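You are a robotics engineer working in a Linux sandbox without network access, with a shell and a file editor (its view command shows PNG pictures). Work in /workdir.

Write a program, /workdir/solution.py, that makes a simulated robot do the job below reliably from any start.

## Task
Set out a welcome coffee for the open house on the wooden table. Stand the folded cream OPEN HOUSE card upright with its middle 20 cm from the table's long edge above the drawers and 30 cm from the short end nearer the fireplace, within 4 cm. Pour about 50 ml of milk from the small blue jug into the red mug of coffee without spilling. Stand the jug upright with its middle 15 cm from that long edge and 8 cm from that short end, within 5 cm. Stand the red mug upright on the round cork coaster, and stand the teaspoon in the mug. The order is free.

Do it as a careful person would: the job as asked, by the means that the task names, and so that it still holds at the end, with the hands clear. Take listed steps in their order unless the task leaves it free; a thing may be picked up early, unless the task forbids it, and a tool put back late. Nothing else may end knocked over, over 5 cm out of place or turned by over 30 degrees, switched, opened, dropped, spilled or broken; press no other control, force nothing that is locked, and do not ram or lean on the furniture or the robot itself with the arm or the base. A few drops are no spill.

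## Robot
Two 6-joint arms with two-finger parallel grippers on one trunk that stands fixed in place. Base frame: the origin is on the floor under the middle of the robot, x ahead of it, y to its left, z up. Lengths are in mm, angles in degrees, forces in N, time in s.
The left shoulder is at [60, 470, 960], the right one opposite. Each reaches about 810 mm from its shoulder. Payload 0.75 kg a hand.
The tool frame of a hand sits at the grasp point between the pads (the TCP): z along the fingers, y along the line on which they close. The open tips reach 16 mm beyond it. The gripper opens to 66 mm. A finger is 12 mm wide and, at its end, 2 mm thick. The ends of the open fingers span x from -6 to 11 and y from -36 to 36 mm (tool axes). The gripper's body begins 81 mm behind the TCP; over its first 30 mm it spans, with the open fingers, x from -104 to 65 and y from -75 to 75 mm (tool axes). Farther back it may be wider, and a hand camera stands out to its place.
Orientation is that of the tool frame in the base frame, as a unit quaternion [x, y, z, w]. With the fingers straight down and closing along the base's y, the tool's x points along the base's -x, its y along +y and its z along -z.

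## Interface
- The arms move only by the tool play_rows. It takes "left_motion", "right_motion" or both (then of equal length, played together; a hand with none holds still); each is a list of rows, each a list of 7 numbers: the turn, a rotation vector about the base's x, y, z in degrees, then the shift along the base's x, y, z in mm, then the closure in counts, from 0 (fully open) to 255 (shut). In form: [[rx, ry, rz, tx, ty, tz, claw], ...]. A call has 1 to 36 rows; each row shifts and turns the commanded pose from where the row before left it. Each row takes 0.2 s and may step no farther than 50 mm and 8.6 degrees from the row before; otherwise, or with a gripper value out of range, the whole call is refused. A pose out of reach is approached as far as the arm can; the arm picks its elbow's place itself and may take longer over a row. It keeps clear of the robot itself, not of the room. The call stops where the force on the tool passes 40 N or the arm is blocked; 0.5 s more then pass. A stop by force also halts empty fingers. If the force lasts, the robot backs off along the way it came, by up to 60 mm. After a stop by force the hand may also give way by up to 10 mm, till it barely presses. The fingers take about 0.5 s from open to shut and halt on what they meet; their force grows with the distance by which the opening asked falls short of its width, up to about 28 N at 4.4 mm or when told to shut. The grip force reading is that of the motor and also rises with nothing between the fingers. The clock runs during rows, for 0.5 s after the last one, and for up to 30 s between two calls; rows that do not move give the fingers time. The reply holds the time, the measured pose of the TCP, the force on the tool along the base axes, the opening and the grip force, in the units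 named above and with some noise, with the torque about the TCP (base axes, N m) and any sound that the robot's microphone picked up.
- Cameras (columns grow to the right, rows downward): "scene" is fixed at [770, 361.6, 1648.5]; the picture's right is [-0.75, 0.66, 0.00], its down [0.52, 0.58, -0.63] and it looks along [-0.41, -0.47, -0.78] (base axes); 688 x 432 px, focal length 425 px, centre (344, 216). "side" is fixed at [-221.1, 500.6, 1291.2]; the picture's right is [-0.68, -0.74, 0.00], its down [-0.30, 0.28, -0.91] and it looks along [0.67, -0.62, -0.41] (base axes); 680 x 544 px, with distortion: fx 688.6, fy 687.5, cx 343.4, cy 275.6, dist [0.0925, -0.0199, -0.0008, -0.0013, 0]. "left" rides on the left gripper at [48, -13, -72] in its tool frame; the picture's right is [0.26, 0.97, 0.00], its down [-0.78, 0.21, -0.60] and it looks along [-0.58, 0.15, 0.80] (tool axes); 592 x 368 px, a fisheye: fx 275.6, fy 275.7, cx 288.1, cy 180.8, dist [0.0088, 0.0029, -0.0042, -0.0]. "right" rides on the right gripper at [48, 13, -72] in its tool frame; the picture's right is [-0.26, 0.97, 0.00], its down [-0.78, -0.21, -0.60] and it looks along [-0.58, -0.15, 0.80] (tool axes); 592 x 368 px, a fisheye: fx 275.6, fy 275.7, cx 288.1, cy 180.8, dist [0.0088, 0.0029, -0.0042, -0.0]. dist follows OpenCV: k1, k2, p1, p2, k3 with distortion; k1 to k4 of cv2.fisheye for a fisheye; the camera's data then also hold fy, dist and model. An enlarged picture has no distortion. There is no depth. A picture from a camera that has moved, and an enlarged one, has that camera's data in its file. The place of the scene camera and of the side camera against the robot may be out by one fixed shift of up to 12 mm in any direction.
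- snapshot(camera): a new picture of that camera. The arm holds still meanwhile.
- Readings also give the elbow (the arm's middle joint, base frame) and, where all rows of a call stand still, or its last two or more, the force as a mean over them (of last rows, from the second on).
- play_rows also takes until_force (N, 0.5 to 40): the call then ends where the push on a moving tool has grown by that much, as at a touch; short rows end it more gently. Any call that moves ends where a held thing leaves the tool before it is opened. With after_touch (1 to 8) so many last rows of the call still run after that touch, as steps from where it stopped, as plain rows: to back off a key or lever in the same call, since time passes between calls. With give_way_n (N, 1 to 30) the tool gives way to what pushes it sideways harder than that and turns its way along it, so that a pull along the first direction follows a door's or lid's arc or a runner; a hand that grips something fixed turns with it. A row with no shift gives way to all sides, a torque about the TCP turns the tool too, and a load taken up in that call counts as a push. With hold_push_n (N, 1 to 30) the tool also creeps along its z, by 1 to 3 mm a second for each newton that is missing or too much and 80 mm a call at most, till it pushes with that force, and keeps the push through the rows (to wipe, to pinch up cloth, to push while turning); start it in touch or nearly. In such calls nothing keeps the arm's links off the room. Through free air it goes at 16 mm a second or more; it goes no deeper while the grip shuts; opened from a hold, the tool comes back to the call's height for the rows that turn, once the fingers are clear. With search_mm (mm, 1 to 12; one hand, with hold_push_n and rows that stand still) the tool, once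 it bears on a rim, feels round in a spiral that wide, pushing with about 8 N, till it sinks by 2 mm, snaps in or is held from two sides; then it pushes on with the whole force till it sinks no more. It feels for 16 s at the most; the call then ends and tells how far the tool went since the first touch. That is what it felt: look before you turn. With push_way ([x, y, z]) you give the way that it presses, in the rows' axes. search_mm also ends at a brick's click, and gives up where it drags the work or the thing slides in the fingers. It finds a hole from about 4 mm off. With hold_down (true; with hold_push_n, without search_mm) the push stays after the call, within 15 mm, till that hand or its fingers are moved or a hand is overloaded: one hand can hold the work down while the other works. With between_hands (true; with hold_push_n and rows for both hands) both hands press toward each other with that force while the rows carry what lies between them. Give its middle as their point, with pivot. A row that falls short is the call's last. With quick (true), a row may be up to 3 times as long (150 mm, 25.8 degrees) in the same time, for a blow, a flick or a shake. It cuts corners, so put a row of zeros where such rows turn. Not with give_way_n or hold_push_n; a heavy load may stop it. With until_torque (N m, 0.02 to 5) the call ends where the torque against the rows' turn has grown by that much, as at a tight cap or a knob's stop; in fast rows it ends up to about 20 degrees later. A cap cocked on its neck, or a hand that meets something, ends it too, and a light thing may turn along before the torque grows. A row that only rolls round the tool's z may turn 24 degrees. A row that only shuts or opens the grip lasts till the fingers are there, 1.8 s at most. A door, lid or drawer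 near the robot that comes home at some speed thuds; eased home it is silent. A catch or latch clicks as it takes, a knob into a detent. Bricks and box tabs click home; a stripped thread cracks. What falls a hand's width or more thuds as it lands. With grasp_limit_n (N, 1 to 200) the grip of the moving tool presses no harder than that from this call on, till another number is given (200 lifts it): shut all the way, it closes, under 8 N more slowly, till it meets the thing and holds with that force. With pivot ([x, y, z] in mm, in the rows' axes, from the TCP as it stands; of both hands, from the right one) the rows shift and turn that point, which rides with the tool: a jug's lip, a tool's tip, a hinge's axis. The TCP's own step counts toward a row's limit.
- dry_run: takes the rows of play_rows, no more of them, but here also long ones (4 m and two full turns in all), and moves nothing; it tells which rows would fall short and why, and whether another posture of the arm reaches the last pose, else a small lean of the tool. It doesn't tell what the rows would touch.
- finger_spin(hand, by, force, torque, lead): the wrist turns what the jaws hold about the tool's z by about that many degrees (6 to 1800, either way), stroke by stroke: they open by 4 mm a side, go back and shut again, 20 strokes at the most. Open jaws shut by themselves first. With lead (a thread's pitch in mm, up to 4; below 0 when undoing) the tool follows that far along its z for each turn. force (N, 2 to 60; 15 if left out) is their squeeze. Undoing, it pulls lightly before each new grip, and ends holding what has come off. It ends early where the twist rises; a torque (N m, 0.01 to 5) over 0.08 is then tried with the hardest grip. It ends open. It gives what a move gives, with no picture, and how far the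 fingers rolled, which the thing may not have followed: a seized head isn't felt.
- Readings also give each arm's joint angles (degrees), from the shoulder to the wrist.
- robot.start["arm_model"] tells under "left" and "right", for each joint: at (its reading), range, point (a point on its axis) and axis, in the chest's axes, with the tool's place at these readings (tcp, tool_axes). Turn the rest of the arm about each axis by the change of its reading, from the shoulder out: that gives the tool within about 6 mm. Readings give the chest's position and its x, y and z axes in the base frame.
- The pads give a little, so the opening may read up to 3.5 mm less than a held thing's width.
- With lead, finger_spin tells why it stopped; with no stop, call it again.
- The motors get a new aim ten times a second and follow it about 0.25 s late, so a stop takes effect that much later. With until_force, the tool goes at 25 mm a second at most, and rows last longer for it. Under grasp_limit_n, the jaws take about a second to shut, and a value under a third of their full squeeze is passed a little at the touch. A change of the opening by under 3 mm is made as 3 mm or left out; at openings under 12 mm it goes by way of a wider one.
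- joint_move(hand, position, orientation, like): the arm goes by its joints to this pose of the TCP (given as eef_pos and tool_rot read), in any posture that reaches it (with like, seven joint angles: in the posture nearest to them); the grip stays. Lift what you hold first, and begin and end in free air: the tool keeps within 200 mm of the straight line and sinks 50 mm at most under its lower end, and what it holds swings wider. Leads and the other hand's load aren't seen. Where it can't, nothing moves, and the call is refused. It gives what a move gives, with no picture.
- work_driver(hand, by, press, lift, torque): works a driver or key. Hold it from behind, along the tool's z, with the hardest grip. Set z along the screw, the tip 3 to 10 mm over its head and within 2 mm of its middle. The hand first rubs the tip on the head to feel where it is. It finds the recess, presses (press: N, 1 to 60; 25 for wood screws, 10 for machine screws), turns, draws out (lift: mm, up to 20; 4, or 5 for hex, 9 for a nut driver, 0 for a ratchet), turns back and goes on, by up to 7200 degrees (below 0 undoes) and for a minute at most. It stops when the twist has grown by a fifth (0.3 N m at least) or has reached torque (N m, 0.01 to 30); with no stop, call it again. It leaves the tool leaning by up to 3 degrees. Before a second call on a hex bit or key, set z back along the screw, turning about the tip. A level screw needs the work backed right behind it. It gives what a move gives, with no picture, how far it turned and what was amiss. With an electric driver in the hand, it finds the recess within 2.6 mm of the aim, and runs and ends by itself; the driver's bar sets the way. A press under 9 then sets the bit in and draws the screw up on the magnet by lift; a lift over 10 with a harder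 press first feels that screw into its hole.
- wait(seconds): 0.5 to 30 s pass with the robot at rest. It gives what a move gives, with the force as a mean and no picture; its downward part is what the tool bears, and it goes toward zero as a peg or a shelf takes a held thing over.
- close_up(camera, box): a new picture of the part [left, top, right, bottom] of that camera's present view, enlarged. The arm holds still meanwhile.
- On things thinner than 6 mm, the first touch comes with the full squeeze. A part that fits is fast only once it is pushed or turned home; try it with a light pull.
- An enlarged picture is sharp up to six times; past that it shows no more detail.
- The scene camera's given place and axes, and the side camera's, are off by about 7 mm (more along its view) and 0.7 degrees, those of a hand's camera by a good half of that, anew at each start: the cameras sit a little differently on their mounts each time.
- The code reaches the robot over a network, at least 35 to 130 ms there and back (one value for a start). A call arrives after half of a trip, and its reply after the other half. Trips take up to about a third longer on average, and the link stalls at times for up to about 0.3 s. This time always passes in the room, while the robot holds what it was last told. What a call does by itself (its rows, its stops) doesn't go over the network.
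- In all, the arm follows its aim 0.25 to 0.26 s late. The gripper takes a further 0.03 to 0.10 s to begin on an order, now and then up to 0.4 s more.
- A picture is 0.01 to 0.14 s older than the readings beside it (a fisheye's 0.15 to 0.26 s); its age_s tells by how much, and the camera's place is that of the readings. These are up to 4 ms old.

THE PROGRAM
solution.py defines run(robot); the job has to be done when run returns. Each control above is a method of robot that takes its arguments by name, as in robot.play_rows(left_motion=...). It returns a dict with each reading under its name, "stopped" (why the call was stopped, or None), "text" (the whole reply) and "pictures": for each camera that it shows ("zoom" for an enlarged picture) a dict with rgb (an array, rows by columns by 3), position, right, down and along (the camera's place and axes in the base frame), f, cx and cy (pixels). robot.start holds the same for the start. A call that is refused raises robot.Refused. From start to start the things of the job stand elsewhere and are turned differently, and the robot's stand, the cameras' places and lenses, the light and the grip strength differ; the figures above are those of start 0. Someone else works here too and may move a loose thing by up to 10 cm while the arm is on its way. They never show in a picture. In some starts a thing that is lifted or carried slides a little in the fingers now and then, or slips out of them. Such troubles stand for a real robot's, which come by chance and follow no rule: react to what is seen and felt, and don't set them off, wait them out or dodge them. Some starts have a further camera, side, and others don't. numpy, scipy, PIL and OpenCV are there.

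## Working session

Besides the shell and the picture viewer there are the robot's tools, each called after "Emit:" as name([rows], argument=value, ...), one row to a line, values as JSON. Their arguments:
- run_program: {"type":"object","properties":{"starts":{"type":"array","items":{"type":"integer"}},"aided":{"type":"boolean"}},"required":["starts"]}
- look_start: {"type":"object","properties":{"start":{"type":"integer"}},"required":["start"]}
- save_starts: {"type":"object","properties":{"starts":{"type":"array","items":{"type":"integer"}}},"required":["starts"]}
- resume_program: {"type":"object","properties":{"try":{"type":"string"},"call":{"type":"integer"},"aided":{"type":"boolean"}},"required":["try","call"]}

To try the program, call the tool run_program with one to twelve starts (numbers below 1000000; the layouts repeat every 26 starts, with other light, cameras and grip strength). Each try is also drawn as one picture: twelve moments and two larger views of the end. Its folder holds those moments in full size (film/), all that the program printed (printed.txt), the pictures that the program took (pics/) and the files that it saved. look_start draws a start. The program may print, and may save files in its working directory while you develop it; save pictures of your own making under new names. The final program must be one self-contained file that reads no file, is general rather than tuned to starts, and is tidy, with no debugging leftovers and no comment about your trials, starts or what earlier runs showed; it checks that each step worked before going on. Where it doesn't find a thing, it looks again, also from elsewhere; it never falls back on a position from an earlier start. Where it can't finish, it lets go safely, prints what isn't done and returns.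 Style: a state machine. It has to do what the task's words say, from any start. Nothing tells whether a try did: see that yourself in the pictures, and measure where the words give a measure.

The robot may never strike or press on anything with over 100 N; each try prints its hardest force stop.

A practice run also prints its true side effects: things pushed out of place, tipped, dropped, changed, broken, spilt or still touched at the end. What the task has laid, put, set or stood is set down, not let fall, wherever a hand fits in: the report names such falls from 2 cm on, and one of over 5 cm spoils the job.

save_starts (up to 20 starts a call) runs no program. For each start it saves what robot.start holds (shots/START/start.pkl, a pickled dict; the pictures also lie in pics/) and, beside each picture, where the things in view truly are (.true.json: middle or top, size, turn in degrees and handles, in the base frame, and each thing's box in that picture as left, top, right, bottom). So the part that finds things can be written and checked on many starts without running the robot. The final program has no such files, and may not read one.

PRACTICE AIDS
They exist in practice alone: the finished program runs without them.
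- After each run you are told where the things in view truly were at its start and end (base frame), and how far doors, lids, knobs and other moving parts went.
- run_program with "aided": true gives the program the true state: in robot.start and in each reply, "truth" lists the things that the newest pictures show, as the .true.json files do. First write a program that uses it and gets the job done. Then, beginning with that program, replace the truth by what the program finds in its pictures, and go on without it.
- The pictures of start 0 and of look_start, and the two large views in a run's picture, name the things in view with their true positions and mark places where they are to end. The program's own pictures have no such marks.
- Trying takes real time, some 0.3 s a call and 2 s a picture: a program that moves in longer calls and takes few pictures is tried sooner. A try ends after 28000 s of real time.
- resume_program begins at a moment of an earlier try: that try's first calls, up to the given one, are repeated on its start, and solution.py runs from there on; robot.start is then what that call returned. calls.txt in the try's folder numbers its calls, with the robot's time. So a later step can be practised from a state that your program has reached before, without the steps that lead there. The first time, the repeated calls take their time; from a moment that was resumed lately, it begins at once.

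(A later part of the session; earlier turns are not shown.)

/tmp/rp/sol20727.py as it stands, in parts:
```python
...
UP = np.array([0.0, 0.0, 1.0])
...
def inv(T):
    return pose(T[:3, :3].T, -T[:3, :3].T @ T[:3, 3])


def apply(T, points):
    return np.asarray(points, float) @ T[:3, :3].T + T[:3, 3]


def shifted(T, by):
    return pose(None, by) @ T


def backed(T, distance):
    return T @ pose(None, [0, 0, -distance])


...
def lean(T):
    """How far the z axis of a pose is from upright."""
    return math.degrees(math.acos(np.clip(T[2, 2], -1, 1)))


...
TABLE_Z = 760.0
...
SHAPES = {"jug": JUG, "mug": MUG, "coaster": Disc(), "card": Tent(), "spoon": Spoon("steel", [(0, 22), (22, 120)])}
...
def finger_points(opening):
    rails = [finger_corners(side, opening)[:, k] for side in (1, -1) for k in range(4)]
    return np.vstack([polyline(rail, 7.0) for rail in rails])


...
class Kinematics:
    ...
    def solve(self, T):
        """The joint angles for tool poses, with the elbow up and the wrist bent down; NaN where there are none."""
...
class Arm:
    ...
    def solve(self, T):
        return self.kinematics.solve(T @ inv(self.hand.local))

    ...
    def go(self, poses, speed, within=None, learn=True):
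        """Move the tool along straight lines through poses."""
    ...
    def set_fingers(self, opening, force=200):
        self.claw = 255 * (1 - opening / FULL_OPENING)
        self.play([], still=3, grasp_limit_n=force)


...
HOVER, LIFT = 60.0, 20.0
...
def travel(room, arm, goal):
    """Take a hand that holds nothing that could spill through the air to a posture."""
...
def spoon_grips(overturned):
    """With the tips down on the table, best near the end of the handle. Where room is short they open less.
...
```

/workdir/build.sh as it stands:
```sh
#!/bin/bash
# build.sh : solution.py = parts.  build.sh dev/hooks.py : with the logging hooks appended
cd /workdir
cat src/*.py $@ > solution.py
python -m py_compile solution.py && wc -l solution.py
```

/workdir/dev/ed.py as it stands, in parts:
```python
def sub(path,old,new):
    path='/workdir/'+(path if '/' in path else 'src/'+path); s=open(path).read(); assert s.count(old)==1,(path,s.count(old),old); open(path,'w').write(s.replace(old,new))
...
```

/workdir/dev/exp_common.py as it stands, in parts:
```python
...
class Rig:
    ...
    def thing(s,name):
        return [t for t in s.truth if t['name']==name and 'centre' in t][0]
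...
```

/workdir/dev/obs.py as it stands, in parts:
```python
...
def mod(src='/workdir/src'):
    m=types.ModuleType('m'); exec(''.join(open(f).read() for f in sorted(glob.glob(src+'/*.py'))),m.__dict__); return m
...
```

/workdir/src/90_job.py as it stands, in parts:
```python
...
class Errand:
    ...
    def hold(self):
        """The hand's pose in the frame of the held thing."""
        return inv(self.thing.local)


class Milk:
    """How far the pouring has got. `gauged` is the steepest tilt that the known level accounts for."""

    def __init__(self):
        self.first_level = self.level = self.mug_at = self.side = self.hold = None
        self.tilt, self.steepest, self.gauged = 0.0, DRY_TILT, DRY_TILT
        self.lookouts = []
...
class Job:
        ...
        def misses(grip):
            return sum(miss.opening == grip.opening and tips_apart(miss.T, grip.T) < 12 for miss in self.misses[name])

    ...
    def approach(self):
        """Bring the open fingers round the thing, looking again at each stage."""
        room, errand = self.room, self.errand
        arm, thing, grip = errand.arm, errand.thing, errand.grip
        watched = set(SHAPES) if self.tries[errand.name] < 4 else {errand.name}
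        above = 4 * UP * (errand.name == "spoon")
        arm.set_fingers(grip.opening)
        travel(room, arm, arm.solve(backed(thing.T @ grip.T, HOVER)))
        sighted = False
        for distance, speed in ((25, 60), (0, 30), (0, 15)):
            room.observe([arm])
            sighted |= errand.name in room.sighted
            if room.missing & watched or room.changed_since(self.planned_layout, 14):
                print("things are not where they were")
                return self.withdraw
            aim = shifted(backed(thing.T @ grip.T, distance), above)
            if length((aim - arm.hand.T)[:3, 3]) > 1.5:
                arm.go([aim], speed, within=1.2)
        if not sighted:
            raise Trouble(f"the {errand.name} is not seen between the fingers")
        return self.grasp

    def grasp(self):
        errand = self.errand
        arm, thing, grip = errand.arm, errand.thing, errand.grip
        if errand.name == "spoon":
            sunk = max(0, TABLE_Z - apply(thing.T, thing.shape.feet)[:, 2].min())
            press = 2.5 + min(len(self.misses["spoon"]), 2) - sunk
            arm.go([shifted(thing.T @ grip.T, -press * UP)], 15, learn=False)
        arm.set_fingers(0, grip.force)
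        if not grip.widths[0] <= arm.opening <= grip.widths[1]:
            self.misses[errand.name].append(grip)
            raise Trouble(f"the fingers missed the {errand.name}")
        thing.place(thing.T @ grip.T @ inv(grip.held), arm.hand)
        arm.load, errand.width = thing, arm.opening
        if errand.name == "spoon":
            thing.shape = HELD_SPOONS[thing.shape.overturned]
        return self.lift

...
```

Emit:
run_program(starts=[561,566,567,568,569], aided=true)

```text
start 561: the program ran to its end; ended at 622 s after 403 calls; force stops 0; side effects: none; picture: runs/045_start561/film.png
truly, at the start (base frame, mm): open house sign middle [549.0, 53.0, 788.0], turned 13.0 degrees; milk jug middle [310.0, 267.0, 810.0], turned 45.0 degrees; mug middle [371.0, 160.0, 807.0], turned 14.0 degrees; coaster top [453.0, 269.0, 766.0], turned 45.0 degrees; teaspoon middle [431.0, 375.0, 767.0], turned 135.0 degrees; coffee mug top [354.0, 156.0, 767.0], turned 14.0 degrees; coaster middle [453.0, 269.0, 763.0], turned 45.0 degrees; sign-in sheet middle [603.0, 448.0, 763.0], its own corners [[428.0, 426.0, 763.0], [581.0, 273.0, 764.0], [778.0, 470.0, 764.0], [626.0, 623.0, 764.0]], 100% lying open; clipboard middle [615.0, 460.0, 769.0], turned 45.0 degrees
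truly, at the end (base frame, mm): open house sign middle [457.0, 83.0, 788.0], turned 12.0 degrees; milk jug middle [310.0, 267.0, 810.0], turned 45.0 degrees; mug middle [369.0, 161.0, 807.0], turned 17.0 degrees; coaster top [454.0, 268.0, 766.0], turned 45.0 degrees; teaspoon middle [366.0, 157.0, 824.0], turned -166.0 degrees; coffee mug top [352.0, 156.0, 767.0], turned 17.0 degrees; sign-in sheet middle [603.0, 448.0, 763.0], its own corners [[428.0, 426.0, 763.0], [581.0, 273.0, 764.0], [778.0, 470.0, 764.0], [626.0, 623.0, 764.0]], 100% lying open; clipboard middle [615.0, 460.0, 769.0], turned 45.0 degrees; coaster middle [454.0, 268.0, 763.0], turned 45.0 degrees
truly, parts that move: left table drawer slides from 0 (shut) to 330 (open) mm: 0 at the start, 0 to 0 on the way, 0 at the end; red zero key slides from 0 (shut) to 6 (open) mm: -0 at the start, -0 to -0 on the way, -0 at the end; clipboard clip turns from -6 (shut) to 28 (open) degrees: -4.5 at the start, -4.7 to -4.5 on the way, -4.6 at the end; ink pad lid turns from 0 (shut) to 178 (open) degrees: 178 at the start, 178 to 178 on the way, 178 at the end; tens wheel turns from -10 (shut) to 334 (open) degrees: -0 at the start, -0 to -0 on the way, -0 at the end; count key slides from 0 (shut) to 6 (open) mm: -0 at the start, -0 to -0 on the way, -0 at the end; ones wheel turns from -10 (shut) to 334 (open) degrees: -0 at the start, -0 to -0 on the way, -0 at the end; left number wheel turns from 0 (shut) to 360 (open) degrees: 0 at the start, 0 to 0 on the way, 0 at the end
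test drop on its way after 1 tries
carry: let fall
test drop on its way after 2 tries
carry: let fall
things are not where they were
things are not where they were
lower: the spoon is no longer held
test drop on its way after 4 tries
carry: let fall
last tries 2
Not done: the card does not stand at its place; the mug does not stand on the coaster; the jug has not poured and gone to its place (0 ml of milk poured)

start 566: the program ran to its end; ended at 665 s after 459 calls; force stops 0; side effects: none; picture: runs/045_start566/film.png
truly, at the start (base frame, mm): open house sign middle [500.0, 13.0, 788.0], turned 158.0 degrees; milk jug middle [266.0, 188.0, 810.0], turned -130.0 degrees; mug middle [358.0, 107.0, 807.0], turned -23.0 degrees; coaster top [453.0, 198.0, 766.0], turned 45.0 degrees; teaspoon middle [431.0, 304.0, 767.0], turned 135.0 degrees; coffee mug top [342.0, 114.0, 767.0], turned -23.0 degrees; coaster middle [453.0, 198.0, 763.0], turned 45.0 degrees
truly, at the end (base frame, mm): open house sign middle [500.0, 13.0, 788.0], turned 158.0 degrees; milk jug middle [266.0, 188.0, 810.0], turned -130.0 degrees; mug middle [384.0, 278.0, 807.0], turned -30.0 degrees; coaster top [453.0, 198.0, 766.0], turned 45.0 degrees; teaspoon middle [379.0, 273.0, 828.0], turned 166.0 degrees; coffee mug top [368.0, 287.0, 767.0], turned -30.0 degrees; sign-in sheet middle [606.0, 376.0, 763.0], its own corners [[431.0, 351.0, 763.0], [586.0, 201.0, 764.0], [780.0, 401.0, 764.0], [625.0, 552.0, 764.0]], 100% lying open
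truly, parts that move: left table drawer slides from 0 (shut) to 330 (open) mm: 0 at the start, 0 to 0 on the way, 0 at the end; clipboard clip turns from -6 (shut) to 28 (open) degrees: -4.5 at the start, -4.6 to -4.5 on the way, -4.5 at the end; ink pad lid turns from 0 (shut) to 178 (open) degrees: 178 at the start, 178 to 178 on the way, 178 at the end; red zero key slides from 0 (shut) to 6 (open) mm: -0 at the start, -0 to -0 on the way, -0 at the end; count key slides from 0 (shut) to 6 (open) mm: -0 at the start, -0 to -0 on the way, -0 at the end
test drop on its way after 1 tries
carry: let fall
test drop over the papers after 3 tries
carry: let fall
test drop on its way after 2 tries
carry: let fall
last tries 2
Not done: the card does not stand at its place; the mug does not stand on the coaster; the jug has not poured and gone to its place (0 ml of milk poured)

start 567: the program ran to its end; ended at 545 s after 366 calls; force stops 0; side effects: teaspoon was dropped, not set down; picture: runs/045_start567/film.png
truly, at the start (base frame, mm): open house sign middle [663.0, 126.0, 788.0], turned -61.0 degrees; milk jug middle [333.0, 244.0, 810.0], turned 41.0 degrees; mug middle [471.0, 60.0, 807.0], turned -5.0 degrees; coaster top [488.0, 233.0, 766.0], turned 45.0 degrees; teaspoon middle [467.0, 339.0, 767.0], turned 135.0 degrees; coffee mug top [453.0, 62.0, 767.0], turned -5.0 degrees; coaster middle [488.0, 233.0, 763.0], turned 45.0 degrees; sign-in sheet middle [639.0, 413.0, 763.0], its own corners [[464.0, 391.0, 763.0], [616.0, 238.0, 764.0], [814.0, 435.0, 764.0], [661.0, 588.0, 764.0]], 100% lying open
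truly, at the end (base frame, mm): open house sign middle [663.0, 126.0, 788.0], turned -61.0 degrees; milk jug middle [333.0, 244.0, 810.0], turned 41.0 degrees; mug middle [471.0, 60.0, 807.0], turned -5.0 degrees; coaster top [488.0, 233.0, 766.0], turned 45.0 degrees; teaspoon middle [444.0, 76.0, 829.0], turned -70.0 degrees; coffee mug top [453.0, 62.0, 767.0], turned -5.0 degrees
truly, parts that move: left table drawer slides from 0 (shut) to 330 (open) mm: 0 at the start, 0 to 0 on the way, 0 at the end; clipboard clip turns from -6 (shut) to 28 (open) degrees: -4.5 at the start, -5.2 to -4.5 on the way, -5.2 at the end; ink pad lid turns from 0 (shut) to 178 (open) degrees: 178 at the start, 178 to 178 on the way, 178 at the end; red zero key slides from 0 (shut) to 6 (open) mm: -0 at the start, -0 to -0 on the way, -0 at the end; count key slides from 0 (shut) to 6 (open) mm: -0 at the start, -0 to -0 on the way, -0 at the end
test drop on its way after 1 tries
carry: let fall
test drop over the papers after 3 tries
carry: let fall
test drop on its way after 2 tries
carry: let fall
last tries 1
Not done: the card does not stand at its place; the mug does not stand on the coaster; the jug has not poured and gone to its place (0 ml of milk poured)

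start 568: the program ran to its end; ended at 338 s after 189 calls; force stops 0; side effects: teaspoon was dropped, not set down; picture: runs/045_start568/film.png
truly, at the start (base frame, mm): open house sign middle [560.0, 47.0, 788.0], turned -157.0 degrees; host's table top [1039.0, -21.0, 760.0], turned 45.0 degrees; milk jug middle [314.0, 233.0, 810.0], turned 73.0 degrees; mug middle [414.0, 107.0, 807.0], turned 59.0 degrees; coaster top [488.0, 233.0, 766.0], turned 45.0 degrees; teaspoon middle [467.0, 339.0, 767.0], turned 135.0 degrees; coffee mug top [405.0, 91.0, 767.0], turned 59.0 degrees; coaster middle [488.0, 233.0, 763.0], turned 45.0 degrees
truly, at the end (base frame, mm): open house sign middle [560.0, 47.0, 788.0], turned -157.0 degrees; milk jug middle [314.0, 233.0, 810.0], turned 73.0 degrees; mug middle [414.0, 107.0, 807.0], turned 59.0 degrees; coaster top [488.0, 233.0, 766.0], turned 45.0 degrees; teaspoon middle [387.0, 96.0, 829.0], turned -31.0 degrees; coffee mug top [405.0, 91.0, 767.0], turned 59.0 degrees
truly, parts that move: clipboard clip turns from -6 (shut) to 28 (open) degrees: -4.5 at the start, -4.5 to -4.5 on the way, -4.5 at the end; left table drawer slides from 0 (shut) to 330 (open) mm: 0 at the start, 0 to 0 on the way, 0 at the end; ink pad lid turns from 0 (shut) to 178 (open) degrees: 178 at the start, 178 to 178 on the way, 178 at the end
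test drop on its way after 1 tries
carry: let fall
last tries 1
Not done: the card does not stand at its place; the mug does not stand on the coaster; the jug has not poured and gone to its place (0 ml of milk poured)

start 569: the program ran to its end; ended at 1058 s after 715 calls; force stops 1, the hardest at 40 N; side effects: none; picture: runs/045_start569/film.png
truly, at the start (base frame, mm): open house sign middle [614.0, 80.0, 788.0], turned 120.0 degrees; milk jug middle [289.0, 284.0, 810.0], turned -51.0 degrees; mug middle [442.0, 84.0, 807.0], turned -13.0 degrees; coaster top [453.0, 269.0, 766.0], turned 45.0 degrees; teaspoon middle [431.0, 375.0, 767.0], turned 135.0 degrees; coffee mug top [424.0, 88.0, 767.0], turned -13.0 degrees; coaster middle [453.0, 269.0, 763.0], turned 45.0 degrees; sign-in sheet middle [603.0, 448.0, 763.0], its own corners [[428.0, 426.0, 763.0], [581.0, 273.0, 764.0], [778.0, 470.0, 764.0], [626.0, 623.0, 764.0]], 100% lying open; clipboard middle [615.0, 460.0, 769.0], turned 45.0 degrees
truly, at the end (base frame, mm): open house sign middle [614.0, 80.0, 788.0], turned 120.0 degrees; milk jug middle [289.0, 284.0, 810.0], turned -51.0 degrees; mug middle [388.0, 359.0, 807.0], turned 0.0 degrees; coaster top [452.0, 269.0, 766.0], turned 45.0 degrees; teaspoon middle [383.0, 362.0, 826.0], turned -162.0 degrees; coffee mug top [370.0, 359.0, 767.0], turned 0.0 degrees; sign-in sheet middle [606.0, 445.0, 763.0], its own corners [[431.0, 421.0, 764.0], [585.0, 270.0, 764.0], [780.0, 469.0, 764.0], [626.0, 620.0, 764.0]], 100% lying open; clipboard middle [616.0, 456.0, 769.0], turned 46.0 degrees; coaster middle [452.0, 269.0, 763.0], turned 45.0 degrees
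truly, parts that move: left table drawer slides from 0 (shut) to 330 (open) mm: 0 at the start, 0 to 0 on the way, 0 at the end; clipboard clip turns from -6 (shut) to 28 (open) degrees: -4.5 at the start, -4.7 to -4.2 on the way, -4.6 at the end; ink pad lid turns from 0 (shut) to 178 (open) degrees: 178 at the start, 178 to 178 on the way, 178 at the end; red zero key slides from 0 (shut) to 6 (open) mm: -0 at the start, -0 to -0 on the way, -0 at the end; count key slides from 0 (shut) to 6 (open) mm: -0 at the start, -0 to -0 on the way, -0 at the end; tens wheel turns from -10 (shut) to 334 (open) degrees: -0 at the start, -0 to -0 on the way, -0 at the end; ones wheel turns from -10 (shut) to 334 (open) degrees: -0 at the start, -0 to -0 on the way, -0 at the end; left number wheel turns from 0 (shut) to 360 (open) degrees: 0 at the start, 0 to 0 on the way, 0 at the end
test drop over the papers after 1 tries
carry: let fall
test drop on its way after 2 tries
carry: let fall
grasp: the fingers missed the spoon
approach: the left arm was stopped: stopped in row 3 (left hand): the force on the tool passed its limit at 40 N (the readings are from after the stop); the commanded pose is now the measured one
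grasp: the left arm was stopped: stopped in row 3 (left hand): the held thing left the tool; the commanded pose is now the measured one
test drop on its way after 6 tries
carry: let fall
last tries 3
Not done: the card does not stand at its place; the mug does not stand on the coaster; the jug has not poured and gone to its place (0 ml of milk poured)
```

```bash
cd /workdir; awk '/DROP 2/{f=1} f' runs/045_start561/log.txt | grep -v 'fingers\|  fit ' | cut -c1-250 | sed 's/car(.*mug([^)]*)//' | awk '/DROP 3/{exit} 1' | grep -v "== inspect\|== choose\|go [0-9]* calls" | head -70
```

```text
[144   215] DROP 2 on its way after tries 2 ends at [ 65.3 268.  154.7 181.4] low 130
[146   217] TROUBLE let fall
[146   217] == recover spoon cpu 47
[146   217] == release spoon cpu 47
[146   217] == withdraw spoon cpu 47
[154   223]   seek spoon True 0.27 -> 1.35 [  0.   -0.  -20.1 -12.   40.    0.4] lean 3.2 z -0.1
[156   223]   obs l   spo(19 -40 24) hand [ 0.3 -0.2 -0.  -0.2  0.3 -0.4]  missing {'spoon'}
[161   235]   seek spoon True 0.16 -> 0.80 [  0.8   0.3 -26.8 -16.   44.    0.2] lean 3.2 z -0.1
[163   235]   obs    spo(19 -40 24) hand  missing {'spoon'}
[163   235] == search  cpu 61
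[172   254]   seek spoon True 0.21 -> 1.37 [  0.4   0.3 -25.6 -16.   44.    0.1] lean 3.2 z -0.1
[174   254]   obs l   spo(-1 2 -2) hand [ 0.1 -0.4 -0.1  0.3 -0.4 -0.4]  
[176   272]   errand spoon left aside_aim hand lean 0 at [39.9  0.  22. ] leeway 36 move 206 25 s
[176   272] == approach spoon cpu 96
[184   307]   seek spoon False 1.37 -> 1.37 [0. 0. 0. 0. 0. 0.] lean 5.7 z -0.4
[184   307]   obs l   spo(-1 2 -2) hand [ 0.1 -0.1  0.1  0.  -0.5 -0.4]  missing {'spoon'}
[184   307] == withdraw spoon cpu 103
[190   319]   obs l   spo(-0 2 -2) hand [ 0.2 -0.2  0.1  0.4  0.   0. ]  
[193   324]   obs    spo(-0 2 -2) hand  
[193   324]   errand card left aim hand lean 50 at [-10.2   0.   46.7] leeway 7 move 26 23 s
[193   324] == approach card cpu 127
[201   355]   seek card True 0.17 -> 1.47 [  0.1   0.3  -3.9 -84.   32.    0.1] lean 0.0 z 0.0
[203   355]   obs l   spo(1 0 -1) hand [ 0.1 -0.1  0.1  1.5  1.1 -0.6]  
[203   355] == withdraw card cpu 130
[209   364]   obs l   spo(2 -0 -0) hand [-0.2  0.  -0.   0.9  0.2  0.4]  
[212   368]   obs    spo(2 -1 0) hand  
[212   368]   errand spoon left aside_aim hand lean 28 at [47.4 -4.3 23.4] leeway 36 move 472 26 s
[212   368] == approach spoon cpu 158
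[218   405]   obs l   spo(2 -0 -1) hand [ 0.   0.1  0.2  0.7 -0.4 -0.2]  
[229   415]   obs l   spo(3 -0 -0) hand [-0.   0.1  0.2  0.3  0.1 -0.2]  
[237   422]   obs l   spo(2 -1 -1) hand [-0.  -0.1  0.2  0.1 -0.  -0. ]  
[237   422]   grasp lean 17.0 z [-1.4  5.5] truth {'centre': [435.0, 223.0, 770.0], 'tilt': 19, 'foot_top_z': [754.0, 786.0]} ends [ 80.3 223.  211.4 174.2]
[237   422] == grasp spoon cpu 160
[239   426] == lift spoon cpu 160
[246   431]   obs l   hand [-0.   0.1  0.2  0.6 -0.7  0.4]  HELD spoon slid [-1.9  2.8  1.9 -3.4 -0.1  3.4] lean 8.4 low 12.6 w 4.8 tips 5.0 
[246   431] == carry spoon cpu 160
[252   438]   obs l   hand [ 0.2  0.5  0.1  3.  -0.8 -0.1]  HELD spoon slid [-0.9  7.6 -2.4  2.7  3.9  5.5] lean 7.8 low 9.8 w 2.0 tips 6.9 
[252   438] == carry spoon cpu 162
[258   445]   obs l   hand [ 0.2  0.4  0.2  1.4 -0.7 -0.3]  HELD spoon slid [-0.5  4.5 -0.4  5.5  0.2  3.3] lean 4.2 low 11.5 w 2.0 tips 5.2 
[258   445] == lower spoon cpu 164
[267   455]   obs l   hand [-0.1  0.1  0.5  0.9 -0.6 -1.6]  HELD spoon slid [-1.2  1.3 -1.1  2.2  0.8  1.7] lean 1.2 low 1.3 w 2.0 tips 5.4 
[267   455] TROUBLE the spoon is no longer held
[267   455] == recover spoon cpu 165
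[267   455] == release spoon cpu 165
[267   455] == withdraw spoon cpu 165
[275   462]   seek spoon True 1.52 -> 1.72 [-0.1  0.7  3.   4.   0.   0.6] lean 0.0 z 0.0
[277   462]   obs l   spo(-2 -1 -2) hand [-0.1  0.   0.   1.3 -1.  -0.6]  
[280   473]   obs    spo(-1 -2 -1) hand  
[280   473]   errand spoon left aim hand lean 10 at [92.8  0.  17.2] leeway 27 move 0 0 s
[280   473] == approach spoon cpu 173
[286   480]   obs l   spo(-1 -2 -2) hand [-0.1 -0.4  0.   0.7 -0.1 -0.4]  
[300   494]   obs l   spo(-1 -1 -1) hand [ 0.1 -0.3 -0.1  1.1  0.1  0.3]  
[308   500]   obs l   spo(0 -0 -1) hand [ 0.  -0.1 -0.1  0.2 -0.1  0.9]  
[308   500]   grasp lean 9.5 z [-1.7 -0.5] truth {'centre': [544.0, 158.0, 767.0], 'tilt': 18, 'foot_top_z': [756.0, 779.0]} ends [180.9 391.1 171.5 251.7]
[308   500] == grasp spoon cpu 174
[310   505] == lift spoon cpu 174
[319   512]   obs l   hand [-0.1 -0.5  0.1  0.6 -0.2  0.3]  HELD spoon slid [-0.8  0.4 -0.5 -2.   1.   0.6] lean 10.3 low 20.1 w 8.1 tips 1.6 
[319   512] == carry spoon cpu 174
```

```bash
cd /workdir && awk '/DROP 2/{f=1} f' runs/045_start569/log.txt | cut -c1-250 | grep "DROP\|errand\|grasp lean\|REPLY\|TROUBLE" | head -40
```

```text
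[161   249] DROP 2 on its way after tries 2 ends at [ 59.7 284.9 108.9 326.6] low 174
[162   251] REPLY play_rows None [('heard', 'thud')] 
[163   252] TROUBLE let fall
[177   275]   errand mug left aim hand lean 0 at [-21.3  30.4  90. ] leeway 31 move 0 25 s
[204   327]   grasp lean 0.1 z [0.  0.2] truth {'centre': [548.0, 5.0, 768.0], 'tilt': 176, 'foot_top_z': [757.0, 779.0]} ends [ 33.6 268.9 108.6 386.6]
[250   371]   errand spoon left aside_aim hand lean 37 at [42.8 -7.1 13.4] leeway 12 move 60 27 s
[279   429]   grasp lean 5.1 z [-1.5  2.6] truth {'centre': [548.0, 5.0, 768.0], 'tilt': 176, 'foot_top_z': [757.0, 779.0]} ends [123.4 380.6  31.5 485.9]
[281   432] TROUBLE the fingers missed the spoon
[290   443]   errand spoon left aside_aim hand lean 37 at [42.8 -7.1 13.4] leeway 11 move 60 25 s
[316   495]   grasp lean 5.9 z [-2.4  2.1] truth {'centre': [552.0, 6.0, 768.0], 'tilt': 176, 'foot_top_z': [757.0, 779.0]} ends [127.1 382.5  35.2 487.9]
[360   559]   errand spoon left aim hand lean 0 at [89.9  0.  16. ] leeway 8 move 6 0 s
[396   601] REPLY play_rows stopped in row 3 (left hand): the force on the tool passed its limit at 40 N (the readings are from after the stop); the commanded pose is now the measured one [] 
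[396   601] TROUBLE the left arm was stopped: stopped in row 3 (left hand): the force on the tool passed its limit at 40 N (the readings are from after the stop); the commanded pose is now the measured one
[407   617]   errand spoon left aside_aim hand lean 25 at [42.8  0.  15.2] leeway 26 move 60 23 s
[443   684]   grasp lean 14.7 z [  5.2 -12.8] truth {'centre': [451.0, 131.0, 765.0], 'tilt': 155, 'foot_top_z': [745.0, 785.0]} ends [ 39.9 237.  152.8 313.6]
[446   688] REPLY play_rows stopped in row 3 (left hand): the held thing left the tool; the commanded pose is now the measured one [] 
[446   688] TROUBLE the left arm was stopped: stopped in row 3 (left hand): the held thing left the tool; the commanded pose is now the measured one
[457   705]   errand spoon left aim hand lean 0 at [96.3  0.  16. ] leeway 11 move 0 0 s
[483   731]   grasp lean 0.9 z [ 0.7 -0.8] truth {'centre': [449.0, 151.0, 768.0], 'tilt': 176, 'foot_top_z': [757.0, 779.0]} ends [ 48.4 224.2 167.8 296.3]
[497   748] DROP 3 on its way after tries 6 ends at [139.  220.5 248.  266.9] low 135
[499   751] TROUBLE let fall
[512   770]   errand mug left aside_aim hand lean 0 at [26.2 26.3 90. ] leeway 42 move 528 33 s
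[539   825]   grasp lean 0.2 z [6.3 6.6] truth {'centre': [565.0, 249.0, 767.0], 'tilt': 5, 'foot_top_z': [759.0, 775.0]} ends [176.  163.  274.8 261.6]
[583   868]   errand spoon left aside_aim hand lean 0 at [63.9  0.  16. ] leeway 10 move 607 41 s
[613   931]   grasp lean 3.0 z [-0.6  0. ] truth {'centre': [565.0, 249.0, 767.0], 'tilt': 5, 'foot_top_z': [759.0, 775.0]} ends [195.7 239.  320.9 300.7]
[649   979]   errand spoon left aim hand lean 20 at [101.9   0.   15.6] leeway 30 move 2 0 s
[673  1005]   grasp lean 2.2 z [-1.2 -0.9] truth {'centre': [477.0, 184.0, 767.0], 'tilt': 5, 'foot_top_z': [759.0, 775.0]} ends [216.  274.6  81.9 236. ]
```

```bash
cd /workdir && grep -n "def finger_points" -B2 -A12 src/*.py; cd dev && cat > t_tmp.py <<'EOF'
from ed import *
sub('90_job.py','''        return inv(self.thing.local)

''','''        return inv(self.thing.local)

    @property
    def grasp_pose(self):
        """Where the hand closes on the thing; however that seems to lie, the finger tips stay out of the table."""
        hand = self.thing.T @ self.grip.T
        return shifted(hand, UP * max(0, TABLE_Z - apply(hand, finger_points(self.grip.opening))[:, 2].min()))

''')
sub('90_job.py','''        arm, thing, grip = errand.arm, errand.thing, errand.grip
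        watched = set(SHAPES) if self.tries[errand.name] < 4 else {errand.name}
        above = 4 * UP * (errand.name == "spoon")
        arm.set_fingers(grip.opening)
        travel(room, arm, arm.solve(backed(thing.T @ grip.T, HOVER)))
''','''        arm, above = errand.arm, 4 * UP * (errand.name == "spoon")
        watched = set(SHAPES) if self.tries[errand.name] < 4 else {errand.name}
        arm.set_fingers(errand.grip.opening)
        travel(room, arm, arm.solve(backed(errand.grasp_pose, HOVER)))
''')
sub('90_job.py','aim = shifted(backed(thing.T @ grip.T, distance), above)','aim = shifted(backed(errand.grasp_pose, distance), above)')
sub('90_job.py','''            sunk = max(0, TABLE_Z - apply(thing.T, thing.shape.feet)[:, 2].min())
            press = 2.5 + min(len(self.misses["spoon"]), 2) - sunk
            arm.go([shifted(thing.T @ grip.T, -press * UP)], 15, learn=False)
''','''            press = 2.5 + min(len(self.misses["spoon"]), 2)
            arm.go([shifted(errand.grasp_pose, -press * UP)], 15, learn=False)
''')
EOF
python t_tmp.py; cd ..; ./build.sh; cd dev; python - <<'EOF'
import obs,numpy as np
m=obs.mod()
for g in m.spoon_grips(False)[:24]+m.spoon_grips(False)[100:110]:
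    print(g.opening,round(180-m.lean(g.T)),round(m.apply(g.T,m.finger_points(g.opening))[:,2].min(),2),end=' | ')
EOF
```

```text
src/40_arm.py-29-
src/40_arm.py-30-@functools.cache
src/40_arm.py:31:def finger_points(opening):
src/40_arm.py-32-    rails = [finger_corners(side, opening)[:, k] for side in (1, -1) for k in range(4)]
src/40_arm.py-33-    return np.vstack([polyline(rail, 7.0) for rail in rails])
src/40_arm.py-34-
src/40_arm.py-35-
src/40_arm.py-36-class FingerTips:
src/40_arm.py-37-    """The ends of the two fingers, as the hand's own camera sees them."""
src/40_arm.py-38-
src/40_arm.py-39-    def __init__(self, opening):
src/40_arm.py-40-        self.parts = self.body = [Wedge(finger_corners(side, opening, FINGER[:2]).reshape(-1, 3)) for side in (1, -1)]
src/40_arm.py-41-
src/40_arm.py-42-    def bulk(self, p):
src/40_arm.py-43-        return np.full(p.shape[:-1], 99.0)
2493 solution.py
23 34 0.0 | 15 34 0.0 | 23 34 0.0 | 15 34 0.0 | 23 28 0.0 | 15 28 0.0 | 23 28 0.0 | 15 28 0.0 | 23 20 0.0 | 15 20 0.0 | 23 20 0.0 | 15 20 0.0 | 23 10 0.0 | 15 10 0.0 | 23 10 0.0 | 15 10 0.0 | 23 0 0.0 | 15 0 0.0 | 23 0 0.0 | 15 0 0.0 | 23 34 0.0 | 15 34 0.0 | 23 34 0.0 | 15 34 0.0 | 15 0 6.0 | 15 0 6.0 | 15 14 3.85 | 15 14 3.85 | 15 14 3.85 | 15 14 3.85 | 15 28 1.82 | 15 28 1.82 | 15 28 1.82 | 15 28 1.82 | 
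```

```bash
cd /workdir && ./build.sh && awk 'length>120' src/*.py; python -m pyflakes solution.py 2>&1 | head; rm -rf /tmp/src_046; cp -r src /tmp/src_046; cp solution.py /tmp/solution_046.py
```

```text
2493 solution.py
python3.13: No module named pyflakes
```

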